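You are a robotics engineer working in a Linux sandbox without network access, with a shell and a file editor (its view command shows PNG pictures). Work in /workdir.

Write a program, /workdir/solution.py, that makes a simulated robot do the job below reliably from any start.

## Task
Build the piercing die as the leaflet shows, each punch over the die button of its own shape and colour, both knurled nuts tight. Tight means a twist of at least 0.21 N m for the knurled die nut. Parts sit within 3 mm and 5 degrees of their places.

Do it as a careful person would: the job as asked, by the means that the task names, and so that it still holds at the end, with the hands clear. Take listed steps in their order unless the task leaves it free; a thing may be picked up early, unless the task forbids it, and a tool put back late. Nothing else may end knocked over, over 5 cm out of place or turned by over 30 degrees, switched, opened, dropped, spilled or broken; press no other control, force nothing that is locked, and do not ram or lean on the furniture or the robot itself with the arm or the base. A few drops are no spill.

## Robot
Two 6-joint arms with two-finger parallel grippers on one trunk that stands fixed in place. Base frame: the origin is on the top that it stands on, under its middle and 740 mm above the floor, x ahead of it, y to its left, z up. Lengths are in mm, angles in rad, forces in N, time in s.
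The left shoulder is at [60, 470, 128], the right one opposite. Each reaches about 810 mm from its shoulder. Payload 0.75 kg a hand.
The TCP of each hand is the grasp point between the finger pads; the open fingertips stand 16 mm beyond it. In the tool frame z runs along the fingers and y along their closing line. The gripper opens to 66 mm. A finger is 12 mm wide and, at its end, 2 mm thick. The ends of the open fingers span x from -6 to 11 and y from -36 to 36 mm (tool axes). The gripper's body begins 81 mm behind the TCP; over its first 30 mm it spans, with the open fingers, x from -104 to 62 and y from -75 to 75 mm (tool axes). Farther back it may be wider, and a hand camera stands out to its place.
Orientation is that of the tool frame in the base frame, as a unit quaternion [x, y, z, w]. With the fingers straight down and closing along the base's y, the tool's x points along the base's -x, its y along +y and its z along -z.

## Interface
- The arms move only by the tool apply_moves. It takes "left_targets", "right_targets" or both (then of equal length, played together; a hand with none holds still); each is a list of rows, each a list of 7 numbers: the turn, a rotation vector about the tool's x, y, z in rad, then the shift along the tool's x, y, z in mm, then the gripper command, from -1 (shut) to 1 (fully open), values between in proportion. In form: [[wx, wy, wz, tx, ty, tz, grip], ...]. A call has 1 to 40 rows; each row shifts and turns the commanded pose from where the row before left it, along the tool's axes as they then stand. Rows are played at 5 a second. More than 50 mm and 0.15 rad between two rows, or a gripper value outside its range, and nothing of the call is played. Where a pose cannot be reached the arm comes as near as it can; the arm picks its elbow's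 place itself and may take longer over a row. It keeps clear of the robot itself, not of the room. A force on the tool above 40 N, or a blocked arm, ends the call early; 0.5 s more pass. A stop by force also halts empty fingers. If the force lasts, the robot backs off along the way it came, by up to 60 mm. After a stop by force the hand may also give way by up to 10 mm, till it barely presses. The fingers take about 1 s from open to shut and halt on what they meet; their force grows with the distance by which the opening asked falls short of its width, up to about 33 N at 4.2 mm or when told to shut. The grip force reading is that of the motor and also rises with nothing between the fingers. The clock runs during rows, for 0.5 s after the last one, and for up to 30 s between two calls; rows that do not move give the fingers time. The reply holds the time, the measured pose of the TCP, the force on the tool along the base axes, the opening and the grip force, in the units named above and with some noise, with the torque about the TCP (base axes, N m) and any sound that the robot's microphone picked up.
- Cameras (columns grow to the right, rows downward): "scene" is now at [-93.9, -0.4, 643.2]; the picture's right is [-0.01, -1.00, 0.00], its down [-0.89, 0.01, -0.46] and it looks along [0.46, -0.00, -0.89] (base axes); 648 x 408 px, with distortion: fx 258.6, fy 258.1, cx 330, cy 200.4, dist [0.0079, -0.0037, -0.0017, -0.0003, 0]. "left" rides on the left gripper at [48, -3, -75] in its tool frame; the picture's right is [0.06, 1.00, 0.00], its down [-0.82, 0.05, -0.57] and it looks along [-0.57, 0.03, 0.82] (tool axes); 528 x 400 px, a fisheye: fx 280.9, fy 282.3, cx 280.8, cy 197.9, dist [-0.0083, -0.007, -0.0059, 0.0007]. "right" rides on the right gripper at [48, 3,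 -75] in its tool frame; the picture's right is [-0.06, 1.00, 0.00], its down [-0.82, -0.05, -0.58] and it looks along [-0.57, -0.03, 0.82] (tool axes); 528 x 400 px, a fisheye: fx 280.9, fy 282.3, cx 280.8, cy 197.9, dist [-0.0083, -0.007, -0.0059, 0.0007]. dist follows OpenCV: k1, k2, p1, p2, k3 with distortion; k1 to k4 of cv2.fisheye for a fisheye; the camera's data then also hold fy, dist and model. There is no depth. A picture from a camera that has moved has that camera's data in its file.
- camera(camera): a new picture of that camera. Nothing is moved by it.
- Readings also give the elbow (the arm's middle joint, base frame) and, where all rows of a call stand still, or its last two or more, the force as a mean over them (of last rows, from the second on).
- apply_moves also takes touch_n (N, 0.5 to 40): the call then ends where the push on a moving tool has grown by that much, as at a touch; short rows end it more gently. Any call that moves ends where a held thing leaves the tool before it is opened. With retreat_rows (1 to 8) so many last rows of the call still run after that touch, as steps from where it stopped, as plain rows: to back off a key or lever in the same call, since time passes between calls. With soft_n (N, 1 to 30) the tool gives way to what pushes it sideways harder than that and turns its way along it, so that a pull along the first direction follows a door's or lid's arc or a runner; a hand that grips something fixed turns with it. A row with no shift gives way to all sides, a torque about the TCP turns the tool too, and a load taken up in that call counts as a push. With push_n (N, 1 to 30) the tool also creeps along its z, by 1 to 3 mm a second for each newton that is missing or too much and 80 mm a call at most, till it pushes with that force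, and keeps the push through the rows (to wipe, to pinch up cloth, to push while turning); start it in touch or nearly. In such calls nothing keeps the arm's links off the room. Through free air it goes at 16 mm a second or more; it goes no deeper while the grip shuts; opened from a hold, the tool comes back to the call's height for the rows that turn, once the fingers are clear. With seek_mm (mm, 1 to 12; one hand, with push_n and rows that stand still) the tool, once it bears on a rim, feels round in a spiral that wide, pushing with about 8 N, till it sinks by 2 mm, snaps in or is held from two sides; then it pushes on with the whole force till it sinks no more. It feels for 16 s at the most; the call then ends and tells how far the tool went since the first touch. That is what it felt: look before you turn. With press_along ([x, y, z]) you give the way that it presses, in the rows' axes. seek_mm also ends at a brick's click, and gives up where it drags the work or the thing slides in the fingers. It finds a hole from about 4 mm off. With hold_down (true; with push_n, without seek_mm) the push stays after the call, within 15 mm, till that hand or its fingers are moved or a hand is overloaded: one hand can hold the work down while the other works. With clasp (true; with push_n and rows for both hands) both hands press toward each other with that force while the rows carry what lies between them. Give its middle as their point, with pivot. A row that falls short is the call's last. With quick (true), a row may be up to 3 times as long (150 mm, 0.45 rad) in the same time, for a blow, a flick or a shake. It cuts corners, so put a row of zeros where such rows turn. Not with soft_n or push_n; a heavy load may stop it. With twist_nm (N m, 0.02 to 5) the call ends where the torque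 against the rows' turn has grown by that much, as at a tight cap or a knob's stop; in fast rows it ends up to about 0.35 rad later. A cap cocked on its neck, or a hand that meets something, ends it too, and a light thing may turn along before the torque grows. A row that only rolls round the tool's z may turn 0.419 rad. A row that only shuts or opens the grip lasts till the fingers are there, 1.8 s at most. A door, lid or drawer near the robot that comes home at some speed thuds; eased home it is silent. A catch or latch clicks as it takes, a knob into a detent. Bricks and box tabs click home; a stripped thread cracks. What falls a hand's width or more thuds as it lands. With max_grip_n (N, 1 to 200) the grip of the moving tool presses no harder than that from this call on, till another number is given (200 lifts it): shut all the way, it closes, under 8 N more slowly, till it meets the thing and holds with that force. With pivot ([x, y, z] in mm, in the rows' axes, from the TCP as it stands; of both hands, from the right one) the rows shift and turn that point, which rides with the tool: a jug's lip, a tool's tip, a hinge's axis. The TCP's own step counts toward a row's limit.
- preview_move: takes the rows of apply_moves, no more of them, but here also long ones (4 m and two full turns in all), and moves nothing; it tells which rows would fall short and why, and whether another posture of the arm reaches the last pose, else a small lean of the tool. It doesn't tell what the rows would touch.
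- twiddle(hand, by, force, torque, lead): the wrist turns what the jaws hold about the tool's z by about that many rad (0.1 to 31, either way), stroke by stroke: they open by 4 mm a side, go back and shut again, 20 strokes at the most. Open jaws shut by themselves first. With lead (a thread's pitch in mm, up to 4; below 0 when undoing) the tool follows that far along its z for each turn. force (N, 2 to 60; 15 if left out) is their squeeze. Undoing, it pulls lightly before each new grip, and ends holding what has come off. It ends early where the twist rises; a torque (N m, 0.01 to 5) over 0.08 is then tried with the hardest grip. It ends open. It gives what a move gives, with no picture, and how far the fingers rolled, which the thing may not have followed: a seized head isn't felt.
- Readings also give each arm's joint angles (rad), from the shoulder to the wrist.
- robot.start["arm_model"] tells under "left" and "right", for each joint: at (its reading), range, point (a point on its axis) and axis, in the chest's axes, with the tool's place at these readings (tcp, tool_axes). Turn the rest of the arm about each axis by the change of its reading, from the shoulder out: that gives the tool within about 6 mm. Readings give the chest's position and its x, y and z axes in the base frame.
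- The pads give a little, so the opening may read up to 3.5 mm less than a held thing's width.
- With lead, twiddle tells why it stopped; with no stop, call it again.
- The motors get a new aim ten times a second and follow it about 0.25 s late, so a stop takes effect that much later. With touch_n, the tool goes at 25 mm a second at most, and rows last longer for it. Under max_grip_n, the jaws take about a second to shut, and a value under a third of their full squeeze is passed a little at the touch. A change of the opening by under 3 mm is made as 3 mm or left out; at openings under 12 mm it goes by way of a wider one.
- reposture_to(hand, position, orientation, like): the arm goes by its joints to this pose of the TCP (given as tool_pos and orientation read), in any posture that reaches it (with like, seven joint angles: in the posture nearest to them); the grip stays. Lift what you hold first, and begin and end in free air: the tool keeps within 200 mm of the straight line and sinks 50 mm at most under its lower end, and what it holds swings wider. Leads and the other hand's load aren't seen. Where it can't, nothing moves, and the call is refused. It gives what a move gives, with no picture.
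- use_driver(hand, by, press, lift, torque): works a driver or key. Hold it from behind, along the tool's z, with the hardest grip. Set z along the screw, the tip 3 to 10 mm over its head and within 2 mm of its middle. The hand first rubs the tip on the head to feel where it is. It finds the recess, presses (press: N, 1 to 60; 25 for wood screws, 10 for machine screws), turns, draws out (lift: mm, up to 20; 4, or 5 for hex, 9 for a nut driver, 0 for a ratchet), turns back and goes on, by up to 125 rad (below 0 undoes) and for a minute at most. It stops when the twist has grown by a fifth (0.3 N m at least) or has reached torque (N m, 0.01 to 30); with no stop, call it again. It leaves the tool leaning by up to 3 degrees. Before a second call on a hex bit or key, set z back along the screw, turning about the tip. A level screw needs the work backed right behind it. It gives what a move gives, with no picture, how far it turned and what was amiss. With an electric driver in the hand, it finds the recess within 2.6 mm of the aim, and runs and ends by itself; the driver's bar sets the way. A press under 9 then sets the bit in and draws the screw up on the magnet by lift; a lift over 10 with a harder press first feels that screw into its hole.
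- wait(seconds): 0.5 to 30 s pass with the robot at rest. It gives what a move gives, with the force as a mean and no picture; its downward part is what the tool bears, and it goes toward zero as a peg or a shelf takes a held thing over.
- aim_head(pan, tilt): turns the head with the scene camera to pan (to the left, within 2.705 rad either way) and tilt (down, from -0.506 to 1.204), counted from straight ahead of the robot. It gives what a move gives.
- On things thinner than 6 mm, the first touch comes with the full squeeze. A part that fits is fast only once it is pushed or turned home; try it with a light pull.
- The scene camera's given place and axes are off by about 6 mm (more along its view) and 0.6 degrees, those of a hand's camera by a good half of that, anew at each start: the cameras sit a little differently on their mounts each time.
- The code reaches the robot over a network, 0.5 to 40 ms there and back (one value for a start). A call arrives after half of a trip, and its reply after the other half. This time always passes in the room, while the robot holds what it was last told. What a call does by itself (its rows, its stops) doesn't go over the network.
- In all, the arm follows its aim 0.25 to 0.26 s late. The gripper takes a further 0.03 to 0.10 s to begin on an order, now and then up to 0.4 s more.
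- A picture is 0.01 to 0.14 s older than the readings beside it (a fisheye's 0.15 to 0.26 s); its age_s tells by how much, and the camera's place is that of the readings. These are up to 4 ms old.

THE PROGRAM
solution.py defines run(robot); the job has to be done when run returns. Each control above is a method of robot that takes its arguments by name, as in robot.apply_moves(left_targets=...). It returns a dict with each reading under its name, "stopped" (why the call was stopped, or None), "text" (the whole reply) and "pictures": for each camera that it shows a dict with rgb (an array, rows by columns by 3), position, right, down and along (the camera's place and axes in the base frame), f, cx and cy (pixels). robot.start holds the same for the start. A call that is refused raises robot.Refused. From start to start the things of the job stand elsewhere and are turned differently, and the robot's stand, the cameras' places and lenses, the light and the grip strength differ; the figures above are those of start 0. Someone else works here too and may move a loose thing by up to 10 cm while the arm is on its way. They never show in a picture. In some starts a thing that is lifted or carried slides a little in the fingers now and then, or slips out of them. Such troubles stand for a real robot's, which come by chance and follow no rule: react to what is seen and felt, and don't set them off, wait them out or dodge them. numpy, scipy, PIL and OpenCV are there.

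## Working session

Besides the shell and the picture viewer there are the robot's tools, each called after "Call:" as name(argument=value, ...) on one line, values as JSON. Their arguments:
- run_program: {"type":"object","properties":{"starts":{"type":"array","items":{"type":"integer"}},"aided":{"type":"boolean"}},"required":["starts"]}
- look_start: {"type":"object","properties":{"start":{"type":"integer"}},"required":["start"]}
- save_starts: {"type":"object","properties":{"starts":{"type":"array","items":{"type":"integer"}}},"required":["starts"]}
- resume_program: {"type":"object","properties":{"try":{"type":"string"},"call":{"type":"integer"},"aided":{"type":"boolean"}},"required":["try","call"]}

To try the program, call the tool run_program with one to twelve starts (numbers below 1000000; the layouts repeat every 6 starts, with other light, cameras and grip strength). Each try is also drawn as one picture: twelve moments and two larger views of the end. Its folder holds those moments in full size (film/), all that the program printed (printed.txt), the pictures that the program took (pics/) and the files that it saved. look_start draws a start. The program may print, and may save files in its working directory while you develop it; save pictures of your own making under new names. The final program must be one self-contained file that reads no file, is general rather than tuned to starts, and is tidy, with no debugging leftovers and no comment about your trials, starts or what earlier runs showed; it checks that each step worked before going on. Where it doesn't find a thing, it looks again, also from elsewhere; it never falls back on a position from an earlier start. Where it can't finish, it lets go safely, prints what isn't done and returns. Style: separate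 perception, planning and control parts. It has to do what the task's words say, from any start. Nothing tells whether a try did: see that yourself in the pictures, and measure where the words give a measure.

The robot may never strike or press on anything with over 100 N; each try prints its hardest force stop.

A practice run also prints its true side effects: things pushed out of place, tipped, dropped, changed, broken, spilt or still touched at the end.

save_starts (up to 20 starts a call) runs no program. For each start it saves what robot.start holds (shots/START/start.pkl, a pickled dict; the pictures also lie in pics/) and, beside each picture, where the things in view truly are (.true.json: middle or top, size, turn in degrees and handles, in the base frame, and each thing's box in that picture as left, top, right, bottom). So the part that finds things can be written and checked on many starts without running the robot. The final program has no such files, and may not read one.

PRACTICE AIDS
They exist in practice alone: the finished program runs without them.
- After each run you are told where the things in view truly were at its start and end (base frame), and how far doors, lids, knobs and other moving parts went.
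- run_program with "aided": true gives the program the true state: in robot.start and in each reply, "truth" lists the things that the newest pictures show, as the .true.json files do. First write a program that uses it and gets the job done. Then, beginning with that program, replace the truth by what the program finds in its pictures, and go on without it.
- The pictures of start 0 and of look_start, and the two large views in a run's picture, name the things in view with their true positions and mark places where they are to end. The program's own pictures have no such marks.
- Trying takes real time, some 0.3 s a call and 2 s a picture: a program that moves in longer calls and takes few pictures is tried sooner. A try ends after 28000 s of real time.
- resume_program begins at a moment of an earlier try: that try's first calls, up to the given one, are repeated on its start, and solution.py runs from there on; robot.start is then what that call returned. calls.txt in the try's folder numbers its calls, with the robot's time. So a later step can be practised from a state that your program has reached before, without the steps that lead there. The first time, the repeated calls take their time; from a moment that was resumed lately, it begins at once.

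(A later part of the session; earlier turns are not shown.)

View /workdir/runs/040_start54/film.png

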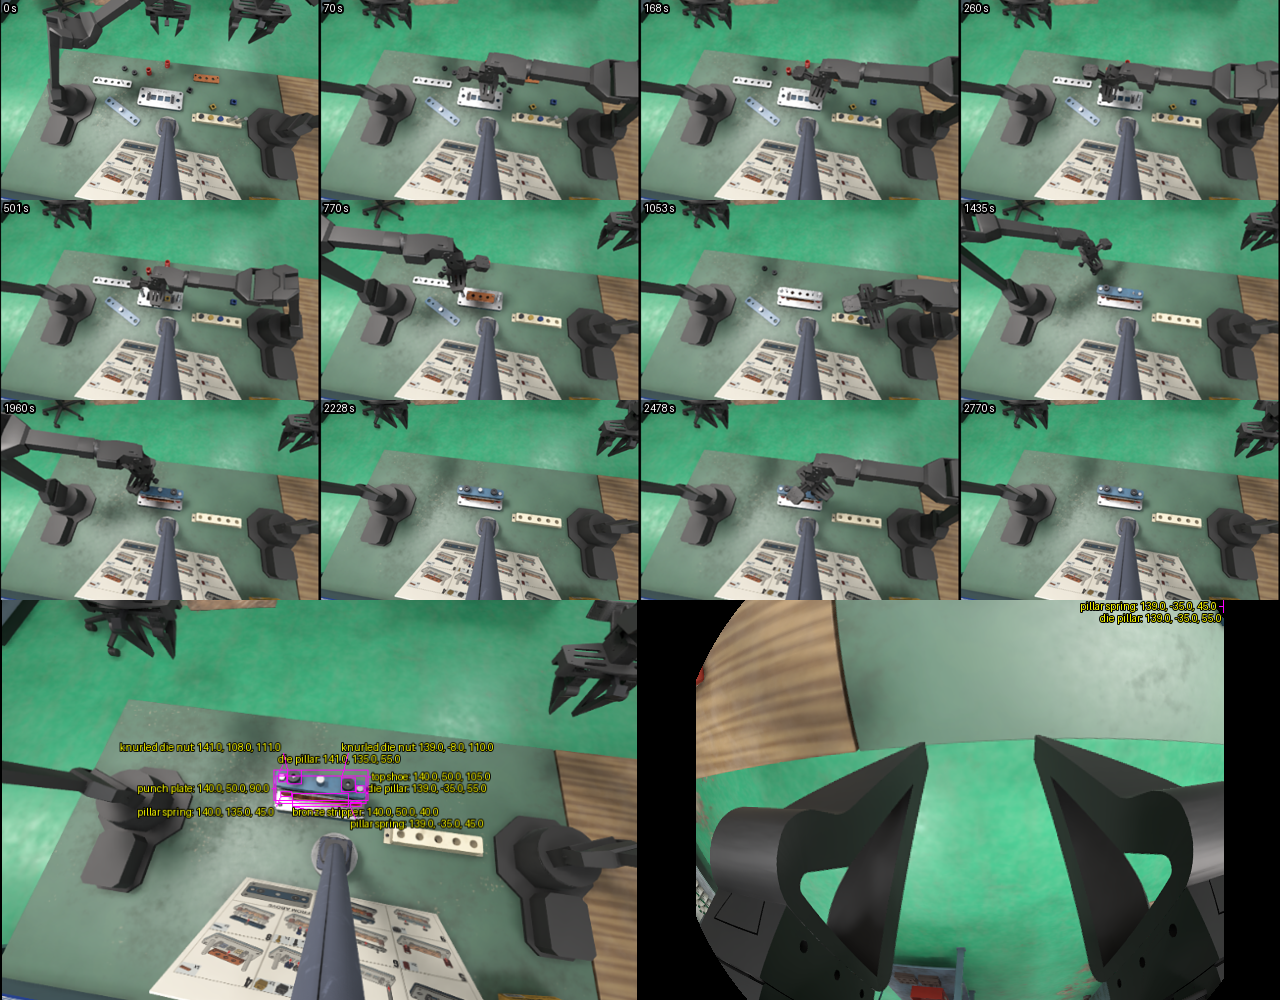

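```bash
cd /workdir; sed -n 465,482p solution.py; sed -n 2030,2465p solution.py
```

```text
    [Seat(PLATE, shift(0, 0, 67), 38)],
    [Seat(PUNCHES[name], shift(x, 0, 39), 40) for name, x in STATION_X.items()],
    [Seat(SHOE, shift(0, 0, 89), 24)],
    [Seat(NUT, shift(side * STUD_X, 0, 101), 12, 9) for side in SIDES],
]

# Twists are read from the wrist's motor, so they include its own friction.
STIFF_TWIST, LEAST_TWIST, SNUG_TWIST, FIRM_TWIST = 0.3, 0.33, 0.36, 0.43
# The nuts are done up in turn, so that the shoe stays level: the one most of its way, the other until it
# bears and back a little, then both hard.  run: how far a nut is turned at most.  ease: how far back again.
Tightening = namedtuple('Tightening', 'seat twist run ease', defaults=(FIRM_TWIST, 90, 0))
FIRST_NUT, SECOND_NUT = STEPS[-1]
TIGHTENINGS = [Tightening(FIRST_NUT, SNUG_TWIST, 27, 3.5), Tightening(SECOND_NUT, SNUG_TWIST, ease=3.5),
               Tightening(FIRST_NUT), Tightening(SECOND_NUT), Tightening(FIRST_NUT)]


# =============================================================== perception

        return self.kinematics.sense * self.joints[ROLL]

    def roll(self, angle, point, **options):
        """Turn the hand clockwise, seen from behind, round a point in its frame; the push stays as it is.

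        Returns why the robot stopped early, if it did.
        """
        angles, centring = np.linspace(0, angle, int(abs(angle) / 0.135) + 2)[1:], LIGHT_JOINTS[:2]
        orbit = np.array([carry(self.pose @ turn(z=part), point) for part in angles]) - carry(self.pose, point)
        swings = np.zeros((len(angles), 6))
        swings[:, centring] = np.linalg.solve(self._motion(point)[:2, centring], -orbit[:, :2].T).T
        swings[:, ROLL] = self.kinematics.sense * angles
        return self._play(self.aim + swings, **options)

    def roll_room(self, sense):
        """How far the hand can roll clockwise (sense 1) or back (-1), with a margin to the robot itself."""
        inward = -self.pose[:3, 3] * (1, 1, 0)
        start = shift(*(8 * inward / np.linalg.norm(inward))) @ self.pose
        points, poses = hand_points(round(self.gap)), []
        for angle in np.arange(0.15, 2.6 - sense * self.rolled, 0.15):
            if pole_gap(carry(start @ turn(z=sense * angle), points)) < 8:
                break
            poses.append(start @ turn(z=sense * angle))
        while poses and not self.can_follow(poses):
            del poses[-2:]
        return 0.15 * len(poses)

    @property
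    def twist(self):
        """The torque, in N m, with which the hand turns clockwise."""
        return float(np.dot(self.reply[self.side + '_wrist_torque'], -self.pose[:3, 2]))

    def grip(self, opening):
        if min(opening, OPEN_GAP) != self.opening:
            self.opening = min(opening, OPEN_GAP)
            self._play([self.aim] * 3)

    def holds(self, width):
        return abs(self.gap + 1 - width) < 3.5

    def picture(self):
        return self.robot.camera(camera=self.side)['pictures'][self.side]

    def view(self, picture=None):
        tool = self.pose
        return View(picture or self.picture(), tool @ self.mount, [Body(finger_shape(round(self.gap)), tool)])


TIPS = (TIP_X, 0, TIP_Z)
PAD_OVERHANG = 1.2
NUT_GRIP = 11.5  # The fingertips' height above a nut's seat; lower down they would brush the pillar.
RUBS = (1.5, 3, 4.5, 6)
# Where a part is landed, try by try, from where its seat is seen to be.
LANDINGS = [(0, 0)] * 3 + polygon(2.6, 5)[[0, 2, 4, 1, 3]].tolist()
# Where each arm first looks at the die from: sideways offset, distance, yaw and lean of the hand.
FIRST_LOOKS = ((0, 210, -45, 0), (0, 170, 0, 0), (30, 170, -90, 0), (40, 170, -90, -15),
               (0, 170, -135, 0), (0, 170, -45, 15), (-20, 165, -90, 0))


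class Worker(Arm):
    """An arm that finds its way over the table, and takes and fits parts."""

    def __init__(self, robot, side):
        super().__init__(robot, side)
        self.sign = 1 if side == 'left' else -1
        self.world = self.hold = None
        self.parked = False

    # ------------------------------------------------------------ getting about

    def outline(self, swing=0.0):
        """Points on the hand and its load, which may swing so far about the closing line."""
        points = [hand_points(round(self.gap))]
        for angle in {-swing, 0, swing} if self.load else ():
            points.append(load_points(self.load.kind, about(shift(*TIPS), (0, 0, 0, 0, angle, 0)) @ self.held))
        return np.vstack(points)

    def reach(self, target):
        """Go to target over all that is in the way; returns False, without moving, if there is no way."""
        chart = Chart(self.world, self.load)
        for swing in (0.5, 0.25, 0.0) if self.load else (0.0,):
            for route in islice(routes(self.calibration, self.pose, target, chart, self.outline(swing)), 8):
                if self.can_follow(route):
                    self.parked = False
                    self.calibration.new_visit()
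                    self.follow(route)
                    return True
        return False

    def travel(self, target):
        if not self.reach(target):
            raise Setback(f'the {self.side} arm finds no way')

    def park(self):
        if not self.parked:
            self.travel(planar(300, 380 * self.sign, 0, 260) @ DOWN)
            self.parked = True

    def withdraw(self):
        start = self.pose
        self.move(shift(z=8) @ start, 4)
        self.move(drawn_in(self.calibration, shift(z=40) @ start, 0.985))

    # ------------------------------------------------------------------ looking

    def peer_at(self, point, reach, yaw, lean=0):
        """Bring the camera to look at a point; yaw and lean are in degrees.  Returns whether it could."""
        target = drawn_in(self.calibration, looking_at(point, reach, self.sign * yaw * DEG, lean * DEG))
        points = carry(target, self.outline())
        target = shift(z=max(0, Chart(self.world).shortfall(points, TRANSIT_MARGIN) + 12)) @ target
        return posture(self.calibration, target) is not None and pole_gap(points) > 15 and self.reach(target)

    def get_bearings(self):
        """Learn how the camera sits on the hand and how the arm errs, by looking at the die from all round."""
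        world, sights = self.world, 0
        self.calibration = Calibration(self.kinematics, world.die)
        for aside, reach, yaw, lean in FIRST_LOOKS:
            if self.peer_at(carry(world.die, (0, 0, BASE_TOP)) + (0, aside * self.sign, 0), reach, yaw, lean):
                if not sights:
                    self.measure_mount()
                picture = self.picture()
                if world.sight_die(self, picture):
                    sights += 1
                    world.weigh_pins(self.view(picture))
        if sights < 3:
            raise Setback(f'the {self.side} camera does not find the die')
        world.orient_die()

    def measure_mount(self):
        pictures = []
        for opening in (40, 20, OPEN_GAP):
            self.grip(opening)
            pictures.append((self.picture(), self.gap))
        self.mount = find_mount(pictures, self.mount)

    def look_round(self):
        """A new view, with the arm's bearings renewed if the die is in it."""
        picture = self.picture()
        self.world.sight_die(self, picture)
        return self.view(picture)

    def look_at(self, thing):
        pose = self.world.examine(self, self.picture(), thing)
        if pose is None:
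            raise thing.lose('is not where it was')
        return pose

    def look_over(self, thing, hold, height):
        """Hover above a grasp and look at the thing."""
        target = drawn_in(self.calibration, shift(z=height) @ thing.pose @ hold, 0.975)
        if distance(self.pose, target) < 60 and np.linalg.norm(to_twist(invert(self.pose) @ target)[3:]) < 0.15:
            self.move(target)
        else:
            self.travel(target)
        self.grip(grip_opening(thing.kind))
        return self.look_at(thing)

    # ------------------------------------------------------- taking and leaving

    @property
    def foot(self):
        """The middle of the load's underside, in the tool's frame."""
        return self.held[:3, 3]

    def bearing(self, pose):
        """The tool's pose that brings the load to pose."""
        return pose @ invert(self.held)

    def planner(self):
        return Planner({self.side: self.calibration}, self.world, self.load)

    def close_on(self, thing):
        self.relax()
        self.grip(0)
        if not self.holds(thing.kind.width):
            self.grip(grip_opening(thing.kind))
            raise thing.lose('is not between the fingers')

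    def take(self, thing, hold):
        """Close on a thing that has just been looked at, and lift it clear."""
        kind = thing.kind
        grasp = self.look_over(thing, hold, 24) @ hold
        self.settle(shift(z=24) @ grasp, TIPS, (1.2, 1.2, 4, 0.03, 0.03, 0.03), 2)
        self.move(shift(z=3) @ grasp, 6)
        grasp = self.look_at(thing) @ hold
        self.settle(grasp, TIPS, (0.8, 0.8, 0.8, 0.02, 0.02, 0.015), 4)
        strayed = to_twist(shift(*np.negative(TIPS)) @ invert(self.pose) @ grasp @ shift(*TIPS))
        self.close_on(thing)
        self.load, self.hold, self.calibration.payload = thing, hold, kind.mass
        self.held = about(shift(*TIPS), strayed * (1, 0, 1, 0, 1, not kind.closings)) @ invert(hold)
        self.carry_load()
        self.world.examine_load(self, self.picture(), fresh=True)
        self.draw_out(15)

    def draw_out(self, more):
        """Draw the load straight up until it is free, and so much more."""
        start, depth = self.pose, self.world.depth_of(self.load)
        if depth > 2 and not self.glide(shift(z=depth + 3) @ start, self.foot,
                                        (0.5, 0.5, 1.5, 0.012, 0.012, 0.012), 7, 24):
            raise Setback(f'the {self.load.kind.name} does not come out')
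        self.move(shift(z=depth + more) @ start)

    def let_go(self):
        """Open the fingers a little, if they are closed on something."""
        self.relax()
        self.drop_load()
        if self.gap > self.opening + 3:
            self.grip(self.gap + 12.5)

    def set_down(self, goal):
        """Put the load on the table."""
        thing = self.load
        self.travel(self.bearing(shift(z=25) @ goal))
        self.world.examine_load(self, self.picture())
        self.move(self.bearing(shift(z=5) @ goal), 6)
        self.settle(self.bearing(shift(z=4) @ goal), self.foot, (2, 2, 2, 0.008, 0.008, 0.03), 3)
        self.glide(self.bearing(shift(z=-2.5) @ goal), self.foot, (2, 2, 1, 0.01, 0.01, 0.03), 2.5, 2)
        self.let_go()
        thing.pose, thing.seen_by = goal, None
        self.withdraw()

    def drag(self, thing, hold, way):
        """Bear on top of a thing with both fingertips and slide it over the table."""
        self.look_over(thing, hold, HOVER)
        self.grip(touch_opening(thing.kind))
        self.move(shift(z=3) @ thing.pose @ hold, 6)
        postures = self._postures(between(self.pose, shift(*way) @ self.pose, 4))
        self._play([self.aim] * 12 + [self.aim + joints - self.joints for joints in postures], push_n=6)
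        self.rebase(self._eased())
        self.withdraw()

    def get_clear(self):
        """After a setback: leave the load on a free spot, or else on whatever is under it, and back away."""
        with suppress(Setback):
            if self.load:
                self.draw_out(10)
                for place in self.planner().resting_places(self.side, invert(self.held)):
                    with suppress(Setback):
                        if self.load:
                            self.set_down(place)
        with suppress(Setback):
            if self.load:
                lowest = carry(self.load.pose, self.load.kind.shape.corners)[:, 2].min()
                self.glide(shift(z=-lowest) @ self.pose, self.foot, (2, 2, 1, 0.02, 0.02, 0.03), 6, 2)
        if self.load:
            self.load.lose('was left')
        with suppress(Setback):
            self.let_go()
        with suppress(Setback):
            self.withdraw()

    # ------------------------------------------------------------------ fitting

    def grasp_serves(self, seat, goal):
        """Whether the load can still be fitted as it now sits in the fingers."""
        slid = to_twist(self.hold @ self.held)
        if np.linalg.norm(slid[:3]) < 3 and np.linalg.norm(slid[3:]) < 4 * DEG:
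            return True
        if seat.kind is NUT and tilt(self.bearing(goal) @ DOWN) > 8 * DEG:
            return False
        return np.isfinite(self.planner().cost(self.side, shift(z=seat.release + 1.5) @ goal, invert(self.held)))

    def take_aim(self, seat, goal):
        """Look at the die and the load; returns the goal, moved along with the parts that guide it."""
        picture = self.picture()
        if self.world.examine_load(self, picture) and seat.kind.keyed:
            self.world.examine_shank(self, picture)
        if not self.grasp_serves(seat, goal):
            raise Setback(f'the {seat.kind.name} has slid too far in the fingers')
        self.world.sight_die(self, picture)
        return self.world.play(self.view(picture), seat) @ goal

    def approach(self, seat, goal):
        """Carry the load to some way above its seat; returns the goal as seen from there."""
        above = shift(z=seat.entry + 22) @ goal
        if not seat.kind.long:
            self.travel(self.bearing(above))
            return self.take_aim(seat, goal)
        across = self.world.die[:3, 1] * np.sign(self.world.die[0, 1])
        self.travel(self.bearing(shift(*(45 * across)) @ above))
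        aim = self.take_aim(seat, goal)
        self.move(self.bearing(shift(*(45 * across)) @ above))
        self.move(self.bearing(shift(z=seat.entry + 22) @ aim))
        return aim

    def poise(self, seat, goal, aim):
        """Hold the load level, a little above its seat; returns the goal as seen from there."""
        lean = 0.012 if seat.kind.long else 0.02
        for _ in range(4):
            target = self.bearing(shift(z=seat.entry + 7) @ aim)
            self.move(target, 6)
            self.settle(target, self.foot, (1.5, 1.5, 2.5, lean / 2, lean / 2, 0.015), 3)
            aim = self.take_aim(seat, goal)
            off = to_twist(invert(shift(z=seat.entry + 7) @ aim) @ self.load.pose)
            if np.abs(off / (3, 3, 3.5, lean, lean, 0.04)).max() < 1:
                break
        return aim

    def land(self, seat, aim):
        """Bring the load down on the mouth of its seat with a light push; returns whether it went in."""
        rim, long = shift(z=seat.entry) @ aim, seat.kind.long
        tolerance = (0.35, 0.35, 0.5, *[0.015 if long else 0.025] * 2, 0.004 if long else 0.012)
        self.line_up(self.bearing(rim), self.foot, tolerance, 3)
        self.sink(self.foot, rim[2, 3] + 3.2, 4)
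        self.line_up(self.bearing(rim), self.foot, tolerance, 16)
        return self.sink_in(seat, aim)

    def sink_in(self, seat, aim):
        rim, bite = aim[2, 3] + seat.entry, 4.2 if seat.release else 6
        self.sink(self.foot, rim - bite, 5)
        return self.height(self.foot) < rim - (1.8 if seat.kind is NUT else 0.68 * bite)

    def jiggle(self, kind, radius):
        self.rub(self.foot, radius, radius * (0.003 if kind.long else 0.02) * bool(kind.turns))

    def feel_for(self, seat, aim, radii):
        """Rub the load round on the mouth of its seat; returns whether it went in."""
        for radius in radii:
            self.jiggle(seat.kind, radius)
            if self.sink_in(seat, aim):
                return True
        return False

    def lower(self, seat, aim):
        """Guide the load down its seat, jiggling it where it hangs; returns whether it is seen to be far enough."""
        found = np.clip(to_twist(invert(aim) @ self.load.pose), -1.5, 1.5)
        goal = self.bearing(shift(z=seat.release or -2) @ aim @ from_twist(found * (0.5, 0.5, 0, 0, 0, 0.5)))
        for radius in RUBS[1:]:
            self.glide(goal, self.foot, (0.6, 0.6, 1, 0.012, 0.012, 0.005 if seat.kind.long else 0.012), 6, 8)
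            if not seat.release + 3 < self.height(self.foot) - aim[2, 3] < seat.entry - 8:
                break
            self.jiggle(seat.kind, radius)
        self.relax()
        picture = self.picture()
        self.world.examine_load(self, picture)
        self.world.sight_die(self, picture)
        return -4.5 < (self.load.pose - aim)[2, 3] < seat.release + 4 and tilt(self.load.pose) < 6 * DEG

    def catch_thread(self):
        """Give a nut on its stud a part turn; less of one if it sits askew in the fingers and would wobble."""
        self.roll(min(self.roll_room(1), 0.05 / max(tilt(self.held @ DOWN), 0.03)), self.foot)
        return True

    def insert(self, seat, goal):
        """Put the load into its seat, looking anew after each miss, and let go; returns where it went."""
        aim = self.approach(seat, goal)
        for attempt, aside in enumerate(LANDINGS):
            aim = self.poise(seat, goal, aim)
            radii = RUBS[:1 if seat.kind.tall else 2 + attempt]
            if self.land(seat, shift(*aside) @ aim) or self.feel_for(seat, aim, radii):
                if self.catch_thread() if seat.kind is NUT else self.lower(seat, aim):
                    self.let_go()
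                    return aim
            self.draw_out(6)
        raise Setback(f'the {seat.kind.name} does not go in')

    def press_down(self, goal):
        """Press a button down with both fingertips, one on each side of its hole; returns how far it stands proud."""
        axes = frame(self.pose[:3, :3])
        corner = np.add(TIPS, (np.clip(-60 * axes[2, 0], -4, 4), 0, PAD_OVERHANG))
        on_top = shift(*carry(goal, (0, 0, 20))) @ axes @ shift(*-corner)
        home = carry(on_top, corner)[2]
        self.move(shift(z=15) @ on_top, 5)
        self.grip(17.5)
        self.line_up(shift(z=5) @ on_top, corner, (0.7, 0.7, 1, 0.05, 0.05, 0.05), 6)
        self.sink(corner, home, 5)
        for force in (10, 16, 21, 25, 29, 33):
            self.press(on_top, corner, force)
            proud = self.height(corner) - home
            if proud < (0.4 if force < 29 else 1.5):
                break
        self.relax()
        return proud

    def press_home(self, goal):
        return self.press_down(goal) < 1.5 or self.press_down(goal) < 2.3

    def grip_nut(self, nut, rolled):
        """Take a new grip on a nut on its stud, with the hand rolled so far."""
        self.let_go()
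        if self.height(TIPS) < nut.pose[2, 3] + NUT_GRIP - 2:
            self.settle(self.round_nut(nut), TIPS, (1.5, 1.5, 1, 0.03, 0.03, 0.05), 2)
        self.roll(rolled - self.rolled, TIPS)
        self.settle(self.round_nut(nut), TIPS, (0.7, 0.7, 1.2, 0.02, 0.02, 0.03), 5)
        self.close_on(nut)

    def round_nut(self, nut, rise=0.0):
        return hand_at(planar(*nut.pose[:2, 3], heading(self.pose), nut.pose[2, 3] + NUT_GRIP + rise))

    def wind(self, end, wanted, twists):
        """Roll on toward end, the slower the stiffer it goes; returns whether the twist has got to be the wanted one.

        Fingers that slip can't give that much, so somewhat less is asked the longer the nut has been stiff.
        """
        step, track = 0.06, [(self.rolled, carry(self.pose, TIPS))]
        while end - self.rolled > 0.06 and len(track) < 80:
            stop = self.roll(min(step, end - self.rolled), TIPS)
            track.append((self.rolled, carry(self.pose, TIPS)))
            walked = max(np.linalg.norm(track[-1][1] - tips) for rolled, tips in track if self.rolled - rolled < 0.5)
            sunk = track[0][1][2] - self.height(TIPS)
            if stop or walked > 3 or sunk > 3.5 or not self.holds(NUT.width):
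                break
            twists.append(self.twist)
            bar = max(LEAST_TWIST, wanted - 0.006 * sum(twist > STIFF_TWIST for twist in twists))
            if sum(twist > bar for twist in twists[-6:]) >= 2:
                return True
            step = np.clip((bar + 0.05 - self.twist) / 1.2, 0.04, 0.35)
        return False

    def tighten(self, nut, twist, run, ease):
        """Run a nut down its stud, stroke by stroke; returns whether it took the twist."""
        nut.pose = self.world.play(self.look_round(), nut.seat) @ self.world.die @ nut.seat.place
        self.grip(grip_opening(NUT))
        self.settle(self.round_nut(nut, 24), TIPS, (1.2, 1.2, 4, 0.02, 0.02, 0.03), 2)
        self.move(self.round_nut(nut, 2), 6)
        first, last = self.rolled - self.roll_room(-1), self.rolled + self.roll_room(1)
        if last - first < 0.7:
            raise Setback('there is no room to turn the nut')
        twists, firm = [], False
        while run > 0.3 and not firm:
            self.grip_nut(nut, first)
            self.sink(TIPS, self.height(TIPS) - 2, 3)
            firm = self.wind(min(last, first + run), twist, twists)
            run -= max(self.rolled - first, (last - first) / 2)
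        strokes = int(np.ceil(ease / (last - first))) if firm else 0
        for _ in range(strokes):
            self.grip_nut(nut, last)
            self.roll(-ease / strokes, TIPS)
        self.let_go()
        self.withdraw()
        return firm


# ====================================================================== job

TRIES = 10
```

```bash
cd /workdir; cat dev/hooks.py; ls dev; sed -n 1168,1275p solution.py
```

```text
# ---- dev hooks
import pickle as _pk, time as _tm, os as _os, traceback as _tb
np.set_printoptions(precision=2,suppress=True,linewidth=200)
_SAID=set();_LOG=[None];_SPY=[None];_T0=_tm.time();_NF=[0]
def show(M): return np.r_[M[:3,3],np.degrees(vector_of(M[:3,:3]))].round(1)
class Spy:
    def __init__(s,robot,n=0): s._r=robot;s.start=robot.start;s.Refused=robot.Refused;s.n=n;s.truth=None;s.t=0
    def __getattr__(s,k):
        f=getattr(s._r,k)
        def g(**a):
            try: r=f(**a)
            except s.Refused as e: trace('REFUSED',k,e);raise
            s.n+=1;s.truth=r.get('truth',s.truth);s.t=r.get('time_s',s.t)
            if k=='preview_move' and 'every row' not in r['text']: trace('preview',r['text'][:200])
            return r
        return g
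def trace(*a):
    if _SPY[0] is None:
        if _os.environ.get('TRACE'): print(*a)
        return
    if _LOG[0] is None:_LOG[0]=open('log.txt','w',buffering=1)
    _LOG[0].write(f'{_SPY[0].n} '+' '.join(str(x) for x in a)+'\n')
def tell(r): return [l for l in r['text'].splitlines() if not any(l.startswith(k) for k in('time_s','left_','right_','chest','head pan','left joints','right joints','truth'))]
def trace_arm(a,tag,target,point):
    trace(tag,carry(a.pose,point)-carry(target,point),np.degrees(vector_of(a.pose[:3,:3]@target[:3,:3].T)).round(1),'lead',((a.aim-a.joints)*1e3).round().astype(int),'F',np.round(a.reply[a.side+'_force']).astype(int))
def trace_fit(tag,view,shape,expected,fit,others):
    if _SPY[0] is None: return
    _NF[0]+=1;d=to_twist(frame(fit.pose[:3,:3]@expected[:3,:3].T,carry(fit.pose,shape.middle)-carry(expected,shape.middle)));d[3:]/=DEG
    trace(f'fit#{_NF[0]}',tag,round(fit.quality,2),fit.count,d.round(1))
    _os.makedirs('dbg',exist_ok=True)
    _pk.dump(dict(tag=tag,pic=cv2.imencode('.png',view.picture['rgb'])[1],meta={k:v for k,v in view.picture.items() if k!='rgb'},pose=view.pose,expected=expected,fit=fit.pose,q=fit.quality,shape=_name(shape),screens=[(getattr(b.shape,'gap',None),b.pose) for b in view.screens],others=[(_name(b.shape),b.pose) for b in others],n=_SPY[0].n),open(f'dbg/{_NF[0]:04d}.pkl','wb'))
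_KINDS={k.name:k for k in [BASE,RACK,*STOCK]};_SEATS=[s for ss in STEPS for s in ss]
def _name(shape): return next((n for n,k in _KINDS.items() if k.shape is shape),None)
_fs=finger_shape
def finger_shape(gap):
    s=_fs(gap);s.gap=gap;return s
class _P(_pk.Pickler):
    def persistent_id(s,o):
        if isinstance(o,Spy): return ('robot',)
        if isinstance(o,type) and globals().get(o.__name__) is o: return ('g',o.__name__)
        if isinstance(o,Kind): return ('k',o.name)
        if isinstance(o,Seat): return ('s',[i for i,x in enumerate(_SEATS) if x is o][0])
class _U(_pk.Unpickler):
    def persistent_load(s,p): return _SPY[0] if p[0]=='robot' else globals()[p[1]] if p[0]=='g' else _KINDS[p[1]] if p[0]=='k' else _SEATS[p[1]]
def checkpoint(job,name):
    if _SPY[0] is None: return
    for t in _SPY[0].truth or ():
        if t['centre'][2]>24 and abs(t['centre'][0]-job.world.die[0,3])<25 and abs(t['centre'][1]-job.world.die[1,3])<110 and t['name'] not in _SAID: _SAID.add(t['name']);trace('TRUTH',t['name'],t['centre'],t['foot_top_z'],t['yaw'],t['tilt'])
    trace('CHECKPOINT',name,f'robot {_SPY[0].t:.0f}s real {_tm.time()-_T0:.0f}s');_P(open(f'ck_{_SPY[0].n}.pkl','wb')).dump(job)
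    if STOP_AT and name.startswith(STOP_AT): raise KeyboardInterrupt
_run=run
def run(robot):
    try:
        if RESUME:
            _SPY[0]=Spy(robot,int(RESUME.split('_')[-1][:-4]));job=_U(open(RESUME,'rb')).load();RESUMED(job)
        else:
            _SPY[0]=Spy(robot);_run(_SPY[0])
    except KeyboardInterrupt: pass
    except Exception: trace(_tb.format_exc());print(_tb.format_exc()[-400:])
    trace('END',f'robot {_SPY[0].t:.0f}s real {_tm.time()-_T0:.0f}s');print('END',_SPY[0].n,f'{_tm.time()-_T0:.0f}s')
def RESUMED(job): job.build();job.finish()
def trace_nut(a,tag,truth=False):
    if _SPY[0] is None: return
    t=''
    if truth and _SPY[0].truth is not None:
        a.picture();p=carry(a.pose,TIPS);t=[(t['name'][-4:],t['centre'],t['foot_top_z'],t['yaw'],t['tilt']) for t in _SPY[0].truth or () if 'nut' in t['name'] and abs(t['centre'][1]-p[1])<30 or 'shoe' in t['name']]
    trace(tag,carry(a.pose,TIPS).round(1),'roll',a.joints[5].round(2),'lag',round((a.aim-a.joints)[5]*1e3),'twist',round(a.twist,2),'F',np.round(a.reply[a.side+'_force']).astype(int),a.gap,[l for l in tell(a.reply) if 'stops so far' not in l] or '',t)
__pycache__
b004.pkl
build.py
bundle.py
cal1.py
cal2.py
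cal_005_start0.pkl
cal_005_start4.pkl
die.pkl
ed.py
fit0.py
fits.py
fits2.py
geo0.py
hooks.py
index.pkl
index.py
kin0.py
land.py
last.py
lg.py
lib.py
meas1.py
meas2.py
meas3.py
mont.py
nuts.py
nuts2.py
p_creep.py
plotD.py
probe.py
regD.py
shapefit.py
stiff.py
stiff2.py
t_btn.py
t_cal.py
t_cands.py
t_col.py
t_disc.py
t_load.py
t_lying.py
t_parts.py
t_plan.py
t_pole.py
t_rack.py
t_search.py
t_search2.py
t_self.py
t_slip.py
t_spin.py
t_spin2.py
t_sur.py
t_sur2.py
t_sur3.py
t_synth.py
t_yaw.py
t_yaw2.py
t_yaw3.py
v004.pkl
v_sur.py
x_creep.py
x_drag.py
x_drop.py
x_drop2.py
x_dropall.py
x_retighten.py
x_self.py
xp.py


# ==================================================== what is known of the table

STOCK = [seat.kind for seats in STEPS for seat in seats]
RACKED = [PILLAR, PILLAR, *PUNCHES.values()]
POOR_FIT, GOOD_FIT, SURE_FIT = 0.35, 0.45, 0.5


def kept_level(old, new, point):
    """The old pose, slid and turned on its support until a point of the thing is in line with the new pose's."""
    start, end = carry(old, point), carry(new, point)
    return planar(*end[:2], heading(new @ invert(old))) @ shift(*-start[:2]) @ old


class Thing:
    """A part, and what is known of its place.  A lost one keeps the pose where it was last known to be."""

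    def __init__(self, kind, pose, lost=False):
        self.kind, self.pose, self.lost = kind, pose, lost
        self.seat = self.seen_by = None
        self.shunned = []

    def lose(self, why):
        """Count the thing as lost; returns the setback to raise."""
        self.lost, self.seat, self.seen_by = True, None, None
        return Setback(f'the {self.kind.name} {why}')

    @property
    def body(self):
        return Body(self.kind.shape, self.pose)

    @property
    def middle(self):
        return carry(self.pose, self.kind.shape.middle)

    @property
    def upright(self):
        return tilt(self.pose) < 0.3


class World:
    """The die, the rack and the parts.  The die, as the head first saw it, is the reference for all."""

    def __init__(self, shoulders):
        self.robot = Body(robot_shape(shoulders), np.eye(4))
        self.die = self.rack = None
        self.things = []
        self.tightenings = list(TIGHTENINGS)
        self.ground, self.table_top, self.watch = IN_FRONT, None, None
        self.pin_scores = np.zeros(2)

    def bodies(self, *without):
        fixed = [self.robot, Body(BASE.shape, self.die), Body(RACK.shape, self.rack)] if self.things else [self.robot]
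        return fixed + [thing.body for thing in self.things if thing not in without and not thing.lost]

    def near(self, pose, *without):
        return [body for body in self.bodies(*without)[1:] if distance(body.pose, pose) < 190]

    def vacant(self, seats):
        return [seat for seat in seats if not any(thing.seat is seat for thing in self.things)]

    def loose(self, kind):
        return [thing for thing in self.things if thing.kind is kind and not thing.seat]

    def undone(self):
        unfitted = [f'fitting the {seat.kind.name}' for seats in STEPS for seat in self.vacant(seats)]
        return unfitted + ['tightening the nuts'] * bool(self.tightenings)

    def has_entered(self, thing, seat):
        """Whether a thing is so far into a seat that it need not be taken up again."""
        x, y, z = (thing.pose - self.die @ seat.place)[:3, 3]
        return thing.upright and np.hypot(x, y) < 4 and z < seat.release + 3

    def berth(self, thing):
        """The free socket of the rack or seat of the die that a thing is in or over, in the base frame; or None."""
        berths = [seat._replace(place=self.die @ seat.place) for seats in STEPS for seat in self.vacant(seats)]
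        berths += [Seat(kind, self.rack @ socket, RACK.shape.height - socket[2, 3], doubt=4)
                   for kind, socket in product(RACKED, RACK_SOCKETS)
                   if all(distance(body.pose, self.rack @ socket) > 14 for body in self.bodies(thing)[3:])]
        return next((berth for berth in berths if berth.kind is thing.kind and thing.upright
                     and np.linalg.norm((berth.place - thing.pose)[:2, 3]) < 14), None)

    def depth_of(self, thing):
        """How far a thing has to be drawn straight up before it is free."""
        berth = self.berth(thing)
        return max(0.0, berth.place[2, 3] + berth.entry - thing.pose[2, 3]) if berth else 0.0

    def survey(self, view):
        """Find everything in a picture from the head; a part that does not show counts as lost."""
        survey = Survey(view, [self.robot])
        survey.ground = WORKTOP & survey.open_ground(150)
        finds = survey.share_out([BASE]) + survey.share_out([RACK, STRIPPER, PLATE, SHOE])
        places = {find.kind.name: find.pose for find in finds if find.quality > GOOD_FIT}
        if BASE.name not in places or RACK.name not in places:
            raise Setback('the die and the rack are not both in view')
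        self.die, self.rack = places[BASE.name], survey.centred(places[RACK.name])
        finds += survey.rack_contents(self.rack, RACKED)
        finds += survey.share_out([SPRING, SPRING, NUT, NUT, *BUTTONS.values()])
        self.ground, self.table_top = survey.open_ground(60), survey.table_top([find.pose for find in finds])
        self.things = [Thing(kind, self.die, lost=True) for kind in STOCK]
        for find in finds:
            for thing in [thing for thing in self.things if thing.lost and thing.kind is find.kind][:1]:
                thing.pose, thing.lost = find.pose, False
        self.watch = Watch(view, self.bodies()[3:])

    def recount(self, view):
        """Count those things on the table as lost that the head no longer sees in their places."""
```

```bash
cd /workdir; grep -l -i "passed its limit" runs/03[89]_*/log.txt runs/028_*/log.txt; grep -i -h "passed its limit\|STOP" runs/03[89]_*/log.txt runs/028_*/log.txt | grep -v "stops so far: 0" | cut -c1-200 | head -30; sed -n 1775,2030p solution.py
```

```text
runs/038_start1031/log.txt
runs/038_start2001/log.txt
runs/039_start37/log.txt
runs/039_start38/log.txt
runs/039_start41/log.txt
runs/039_start46/log.txt
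runs/039_start47/log.txt
runs/028_start30/log.txt
runs/028_start31/log.txt
runs/028_start35/log.txt
1941 lost aim ['stopped in row 10 (right hand): the held thing left the tool; the commanded pose is now the measured one']
366 lost aim ['stops so far: 1, the hardest at 40 N', 'stopped in row 2 (left hand): the force on the tool passed its limit at 40 N (the readings are from after the stop); the commanded pose is now th
367 rebase ['stops so far: 1, the hardest at 40 N'] [ 3.7  4.3 18.4 -0.3  2.  -0.2]
368 rebase ['stops so far: 1, the hardest at 40 N'] [-2.4  0.2  3.5  0.   0.4  0. ]
864 lost aim ['stops so far: 1, the hardest at 40 N', 'stopped in row 2 (left hand): the held thing left the tool; the commanded pose is now the measured one']
865 rebase ['stops so far: 1, the hardest at 40 N'] [ 1.8  0.6  4.8 -0.1  0.9  0. ]
866 rebase ['stops so far: 1, the hardest at 40 N'] [-2.5  0.7  7.1  0.4  1.5 -0.2]
380 lost aim ['stops so far: 1, the hardest at 40 N', 'stopped in row 4 (left hand): the force on the tool passed its limit at 40 N (the readings are from after the stop); the commanded pose is now th
381 rebase ['stops so far: 1, the hardest at 40 N'] [ 4.4  0.4 14.6  0.1  2.  -0.1]
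382 rebase ['stops so far: 1, the hardest at 40 N'] [-2.   0.6  3.5  0.2  0.6 -0. ]
406 lost aim ['stops so far: 1, the hardest at 40 N', 'stopped in row 7 (left hand): the held thing left the tool; the commanded pose is now the measured one']
407 rebase ['stops so far: 1, the hardest at 40 N'] [-0.4 -2.3  4.2  0.9 -0.2 -0.2]
408 rebase ['stops so far: 1, the hardest at 40 N'] [-1.9  0.5  3.5  0.2  0.7 -0. ]
495 lost aim ['stops so far: 2, the hardest at 40 N', 'stopped in row 4 (left hand): the force on the tool passed its limit at 40 N (the readings are from after the stop); the commanded pose is now th
496 rebase ['stops so far: 2, the hardest at 40 N'] [ 5.  -1.5 15.   0.6  2.  -0.1]
497 rebase ['stops so far: 2, the hardest at 40 N'] [-1.8  0.2  3.6  0.2  0.7 -0. ]
1199 lost aim ['stops so far: 2, the hardest at 40 N', 'stopped in row 2 (left hand): the held thing left the tool; the commanded pose is now the measured one']
1200 rebase ['stops so far: 2, the hardest at 40 N'] [ 5.2 -1.9  5.3  0.7  1.2 -0. ]
1201 rebase ['stops so far: 2, the hardest at 40 N'] [ 0.1  0.7  3.2  0.2  0.4 -0.1]
1299 lost aim ['stops so far: 2, the hardest at 40 N', 'stopped in row 7 (right hand): the held thing left the tool; the commanded pose is now the measured one']
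1300 rebase ['stops so far: 2, the hardest at 40 N'] [ 4.1  3.8 10.1 -1.5  1.1  0.1]
1301 rebase ['stops so far: 2, the hardest at 40 N'] [-2.4 -0.6  5.6 -0.4  1.2 -0. ]
470 lost aim ['stopped in row 6 (right hand): the held thing left the tool; the commanded pose is now the measured one']
463 lost aim ['stops so far: 1, the hardest at 40 N', 'stopped in row 4 (right hand): the force on the tool passed its limit at 40 N (the readings are from after the stop); the commanded pose is now t
464 rebase ['stops so far: 1, the hardest at 40 N'] [ 4.9 -1.  12.6  0.3  1.7 -0.3]
465 rebase ['stops so far: 1, the hardest at 40 N'] [-2.  -0.4  3.  -0.3  0.4 -0. ]
595 lost aim ['stops so far: 1, the hardest at 40 N', 'stopped in row 4 (left hand): the force on the tool passed its limit at 40 N (the readings are from after the stop); the commanded pose is now th
596 rebase ['stops so far: 1, the hardest at 40 N'] [ 8.8  2.6 13.4 -0.3  1.5 -0.2]
597 rebase ['stops so far: 1, the hardest at 40 N'] [-1.4  1.   2.9  0.1  0.6 -0.2]
327 lost aim ['stops so far: 1, the hardest at 40 N', 'stopped in row 4 (left hand): the force on the tool passed its limit at 40 N (the readings are from after the stop); the commanded pose is now th
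        return [(side, hold) for cost, side, hold in sorted(costs, key=lambda option: option[0]) if np.isfinite(cost)]


# ================================================================== control

SUBSETS = np.array(list(product((False, True), repeat=6)))
STIFFNESS = np.array([150, 250, 300, 100, 100, 15])  # N m per rad


class Arm:
    """One arm with its gripper and its camera; its moves make up for sag and friction."""

    def __init__(self, robot, side):
        self.robot, self.side = robot, side
        self.kinematics = Kinematics(robot.start, side)
        self.calibration = Calibration(self.kinematics)
        self.friction = Friction()
        self.opening = OPEN_GAP
        self.load = self.held = self.partner = None
        self._read(robot.start)
        self._set_aim(self.joints)
        self.mount = invert(self.command) @ View.stated_pose(robot.start['pictures'][side])

    def _read(self, reply):
        side = self.side
        self.reply = reply
        self.reading = frame(quaternion_rotation(reply[side + '_orientation']), reply[side + '_tool_pos'])
        self.joints = self.kinematics.reconcile(self.reading, np.array(reply[side + '_joint angles'])[JOINTS])
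        self.gap = reply[side + '_finger_gap']
        self.carry_load()

    def carry_load(self):
        if self.load:
            self.load.pose = self.pose @ self.held

    def _set_aim(self, joints):
        self.aim, self.command = joints, self.kinematics.pose(joints)

    @property
    def pose(self):
        return self.calibration.pose(self.joints)

    def _rows(self, aims, stride=45.0, swing=0.14):
        rows, command = [], self.command
        for aim in aims:
            for step in between(command, self.kinematics.pose(aim), stride, swing):
                twist = np.round(to_twist(invert(command) @ step), 9)
                rows.append([*twist[3:].tolist(), *twist[:3].tolist(), 2 * self.opening / OPEN_GAP - 1])
                command = step
        return rows

    def _play(self, aims, **options):
        """Send the joints through some aims; returns why the robot stopped early, if it did."""
        rows, stop = self._rows(aims), None
        self._set_aim(aims[-1])
        while rows and not stop:
            try:
                self._read(self.robot.apply_moves(**{self.side + '_targets': rows[:40]}, **options))
                stop = self.reply['stopped'] or ('out of reach' if 'short by' in self.reply['text'] else None)
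            except self.robot.Refused as refusal:
                stop = str(refusal)
            rows = rows[40:]
        if stop:
            self.rebase(self._eased())
            self.partner.rebase(self.partner.aim)
        if self.load and not self.holds(self.load.kind.width):
            raise self.drop_load().lose('has slipped out of the fingers')
        return stop

    def drop_load(self):
        """Count the hand as empty; returns what it held."""
        thing, self.load, self.calibration.payload = self.load, None, 0.0
        return thing

    def rebase(self, aim):
        """Agree anew on the command after the robot has changed it by itself, as a stop does for both arms."""
        self._set_aim(aim)
        try:
            self._read(self.robot.reposture_to(
                hand=self.side, position=self.command[:3, 3].tolist(), like=self.reply[self.side + '_joint angles'],
                orientation=rotation_quaternion(self.command[:3, :3])))
        except self.robot.Refused:
            self._set_aim(self.joints)

    def _postures(self, poses):
        postures = [self.joints]
        for pose in poses:
            postures.append(self.calibration.solve(pose, postures[-1]))
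            if postures[-1] is None:
                raise Setback('a pose is out of reach')
        return postures[1:]

    def can_follow(self, poses, margin=0.0):
        """Ask the robot whether it would get through these poses, with a margin to itself at the last."""
        last = poses[-1]
        towards = [(post - last[:3, 3]) * (1, 1, 0) for post in (self.kinematics.points[0], np.zeros(3))]
        probes = [shift(*(margin * (way / np.linalg.norm(way) - UP))) @ last for way in towards] if margin else []
        try:
            postures = self._postures(poses + probes)
            sampled = postures[len(poses) - 1::-(len(poses) // 36 + 1)][::-1] + postures[len(poses):]
            rows = self._rows(sampled, 1000, 3)
            return 'every row is in reach' in self.robot.preview_move(**{self.side + '_targets': rows})['text']
        except (Setback, self.robot.Refused):
            return False

    def _drive(self, postures, restarts=2):
        """Lead the joints through some postures.

        The friction of an outstretched arm can read as a force that stops it in free air; then it goes on more slowly.
        """
        aims, aim, last = [], self.aim, self.joints
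        for wanted in postures:
            steps = np.where(np.abs(wanted - last) > 0.0006, wanted - last, 0)
            lead = self.friction.lead(self.calibration.burden(wanted), np.sign(steps))
            aim, last = np.where(steps, wanted + lead, aim), np.where(steps, wanted, last)
            aims.append(aim)
        before = self.joints
        stop = self._play(aims + aims[-1:] * (2 if len(aims) > 1 else 1))
        if not stop:
            stuck = (self.joints - before) * np.sign(steps) < 0.0006 if len(postures) == 1 else np.zeros(6, bool)
            self.friction.learn(self.calibration.burden(self.joints), np.sign(steps), self.aim - self.joints, stuck)
        elif restarts and 'force on the tool' in stop and self.kinematics.stretch(self.pose) > 0.8:
            rest = [self.joints, *postures[np.abs(postures - self.joints).max(1).argmin():]]
            self._drive([joints for ends in zip(rest, rest[1:]) for joints in np.linspace(*ends, 4)[1:]], restarts - 1)
        else:
            raise Setback(f'the {self.side} arm was stopped: {stop}')

    def follow(self, poses):
        """Go through the poses, starting and ending gently."""
        postures = [self.joints, *self._postures(poses)]
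        count = len(poses)
        stations = [0.3, *range(1, count), count - 0.45, count - 0.15, count]
        self._drive([np.array([np.interp(at, range(count + 1), column) for column in zip(*postures)])
                     for at in stations])

    def move(self, target, stride=15.0):
        self.follow(between(self.pose, target, stride))

    def height(self, point):
        return carry(self.pose, point)[2]

    def _motion(self, point):
        return self.calibration.motion(self.joints, frame(position=carry(self.pose, point)))

    def _best_steps(self, target, point, tolerance, subsets, scatter):
        """A step toward target by those joints whose help outweighs their scatter."""
        wanted = self._postures([target])[0] - self.joints
        motion = self._motion(point) / np.array(tolerance)[:, None]
        miss, noise = motion @ wanted, (np.linalg.norm(motion, axis=0) * scatter) ** 2
        options = []
        for subset in subsets:
            steps = np.zeros(6)
            steps[subset] = np.linalg.lstsq(motion[:, subset], miss, rcond=None)[0]
            options.append((np.sum((miss - motion @ steps) ** 2) + 0.6 * noise[subset].sum(), steps))
        return min(options, key=lambda option: option[0])[1]

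    def _step(self, steps):
        worthwhile = np.abs(steps).max() > 0.0006
        if worthwhile:
            self._drive([self.joints + steps])
        return worthwhile

    def settle(self, target, point, tolerance, tries=1):
        """Close in on target; point is the spot, in the tool's frame, that the tolerance is for."""
        for _ in range(tries):
            if not self._step(self._best_steps(target, point, tolerance, SUBSETS, Friction.SCATTER)):
                return

    def _eased(self, shoulder=0.0):
        """The command under which all joints stay put; shoulder is how near that one is to giving way downward."""
        directions = np.where(np.arange(6) == SHOULDER, shoulder, 0)
        return self.joints + self.friction.lead(self.calibration.burden(self.joints), directions)

    def line_up(self, target, point, tolerance, tries):
        """Trim the light joints until the shoulder alone would lower the tool onto target.

        They move in coarse, uneven steps, so the joints that do the same job take turns.
        """
        subsets, others = SUBSETS[SUBSETS[:, SHOULDER] & ~SUBSETS[:, ELBOW]], np.arange(6) != SHOULDER
        self._play([self._eased(0.6)])
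        for count in range(tries):
            scatter = Friction.SCATTER * ((0.45, 0, 1, 1.2, 0.75, 1) if count % 3 == 1 else (1, 0, 1, 0.8, 0.75, 1))
            steps = self._best_steps(target, point, tolerance, subsets, scatter) * others
            if not self._step(steps):
                break
        self._play([self._eased(0.6)])

    def sink(self, point, height, push):
        """Lower a point in the tool's frame by the shoulder alone; returns False if so many newtons are not enough."""
        lever = -self._motion(point)[2, SHOULDER]
        for _ in range(14):
            left, sliding = self.height(point) - height, self._eased(1)[SHOULDER]
            room = sliding + push * lever / 1000 / STIFFNESS[SHOULDER] - self.aim[SHOULDER]
            if left < 0.7 or room < 0.001:
                break
            aim = self.aim.copy()
            aim[SHOULDER] = max(aim[SHOULDER], sliding - 0.005)
            aim[SHOULDER] += min(min(left, 2.5) / lever, room)
            if self._play([aim, aim]):
                break
        return self.height(point) - height < 0.7

    def rub(self, point, radius, wiggle):
        """Go once round a circle with the light joints, turning to and fro by wiggle; the push stays as it is."""
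        middle, motion = self.aim, self._motion(point)[np.ix_([0, 1, 5], LIGHT_JOINTS)]
        angles = np.linspace(0, 2.5 * np.pi, 16)
        swings = np.zeros((len(angles) + 2, 6))
        swings[1:-1, LIGHT_JOINTS] = np.linalg.solve(
            motion, [radius * np.cos(angles), radius * np.sin(angles), wiggle * np.sin(2.4 * angles)]).T
        bands = self.friction.values[:, 2] * np.sign(np.diff(swings, axis=0))
        self._play([*(middle + swings[1:] + bands), middle])

    def glide(self, target, point, tolerance, stride, push):
        """Go straight up or down to target in short steps; returns False if a push of so many newtons is not enough."""
        def ahead():
            return carry(target, point)[2] - self.height(point)
        sense, stalls, friction = np.sign(ahead()), 0, self.friction.state()
        for _ in range(int(abs(ahead())) + 12):
            left, force = ahead(), min(push, 4.0 * (stalls - 1))
            if sense * left < 0.8:
                return True
            step = sense * np.clip(abs(left), 2, stride)
            if force > 0:
                self.friction.restore(friction)
                self.press(target, point, -sense * force)
            else:
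                self.settle(shift(z=step - left) @ target, point, tolerance)
            if sense * (left - ahead()) > max(0.9, 0.25 * abs(step)):
                stalls, friction = 0, self.friction.state()
            elif force >= push:
                break
            else:
                stalls += 1
        self.friction.restore(friction)
        return False

    def _pressing(self, target, point, force):
        """The command that bears straight down on a point in the tool's frame, keeping it over target."""
        level = shift(z=self.height(point) - carry(target, point)[2]) @ target
        levers = self.kinematics.levers(self.joints, point)
        directions = np.sign(levers * force) * (np.abs(levers) > 0.1)
        lead = self.friction.lead(self.calibration.burden(self.joints), directions)
        return self._postures([level])[0] + lead + levers * force / STIFFNESS

    def press(self, target, point, force):
        aim = self._pressing(target, point, force)
        self._play([(self.aim + aim) / 2, aim, aim, aim])

    def relax(self):
        """Take the strain off the joints without moving them."""
        self._play([self._eased()])

    @property
    def rolled(self):
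        """How far the hand is rolled clockwise, seen from behind."""
        return self.kinematics.sense * self.joints[ROLL]
```

Call:
save_starts(starts=[53,54,59])

```text
shots/53: start.pkl, pics/000_scene.true.json, pics/000_right.true.json, pics/000_left.true.json
shots/54: start.pkl, pics/000_scene.true.json, pics/000_right.true.json, pics/000_left.true.json
shots/59: start.pkl, pics/000_scene.true.json, pics/000_right.true.json, pics/000_left.true.json
```

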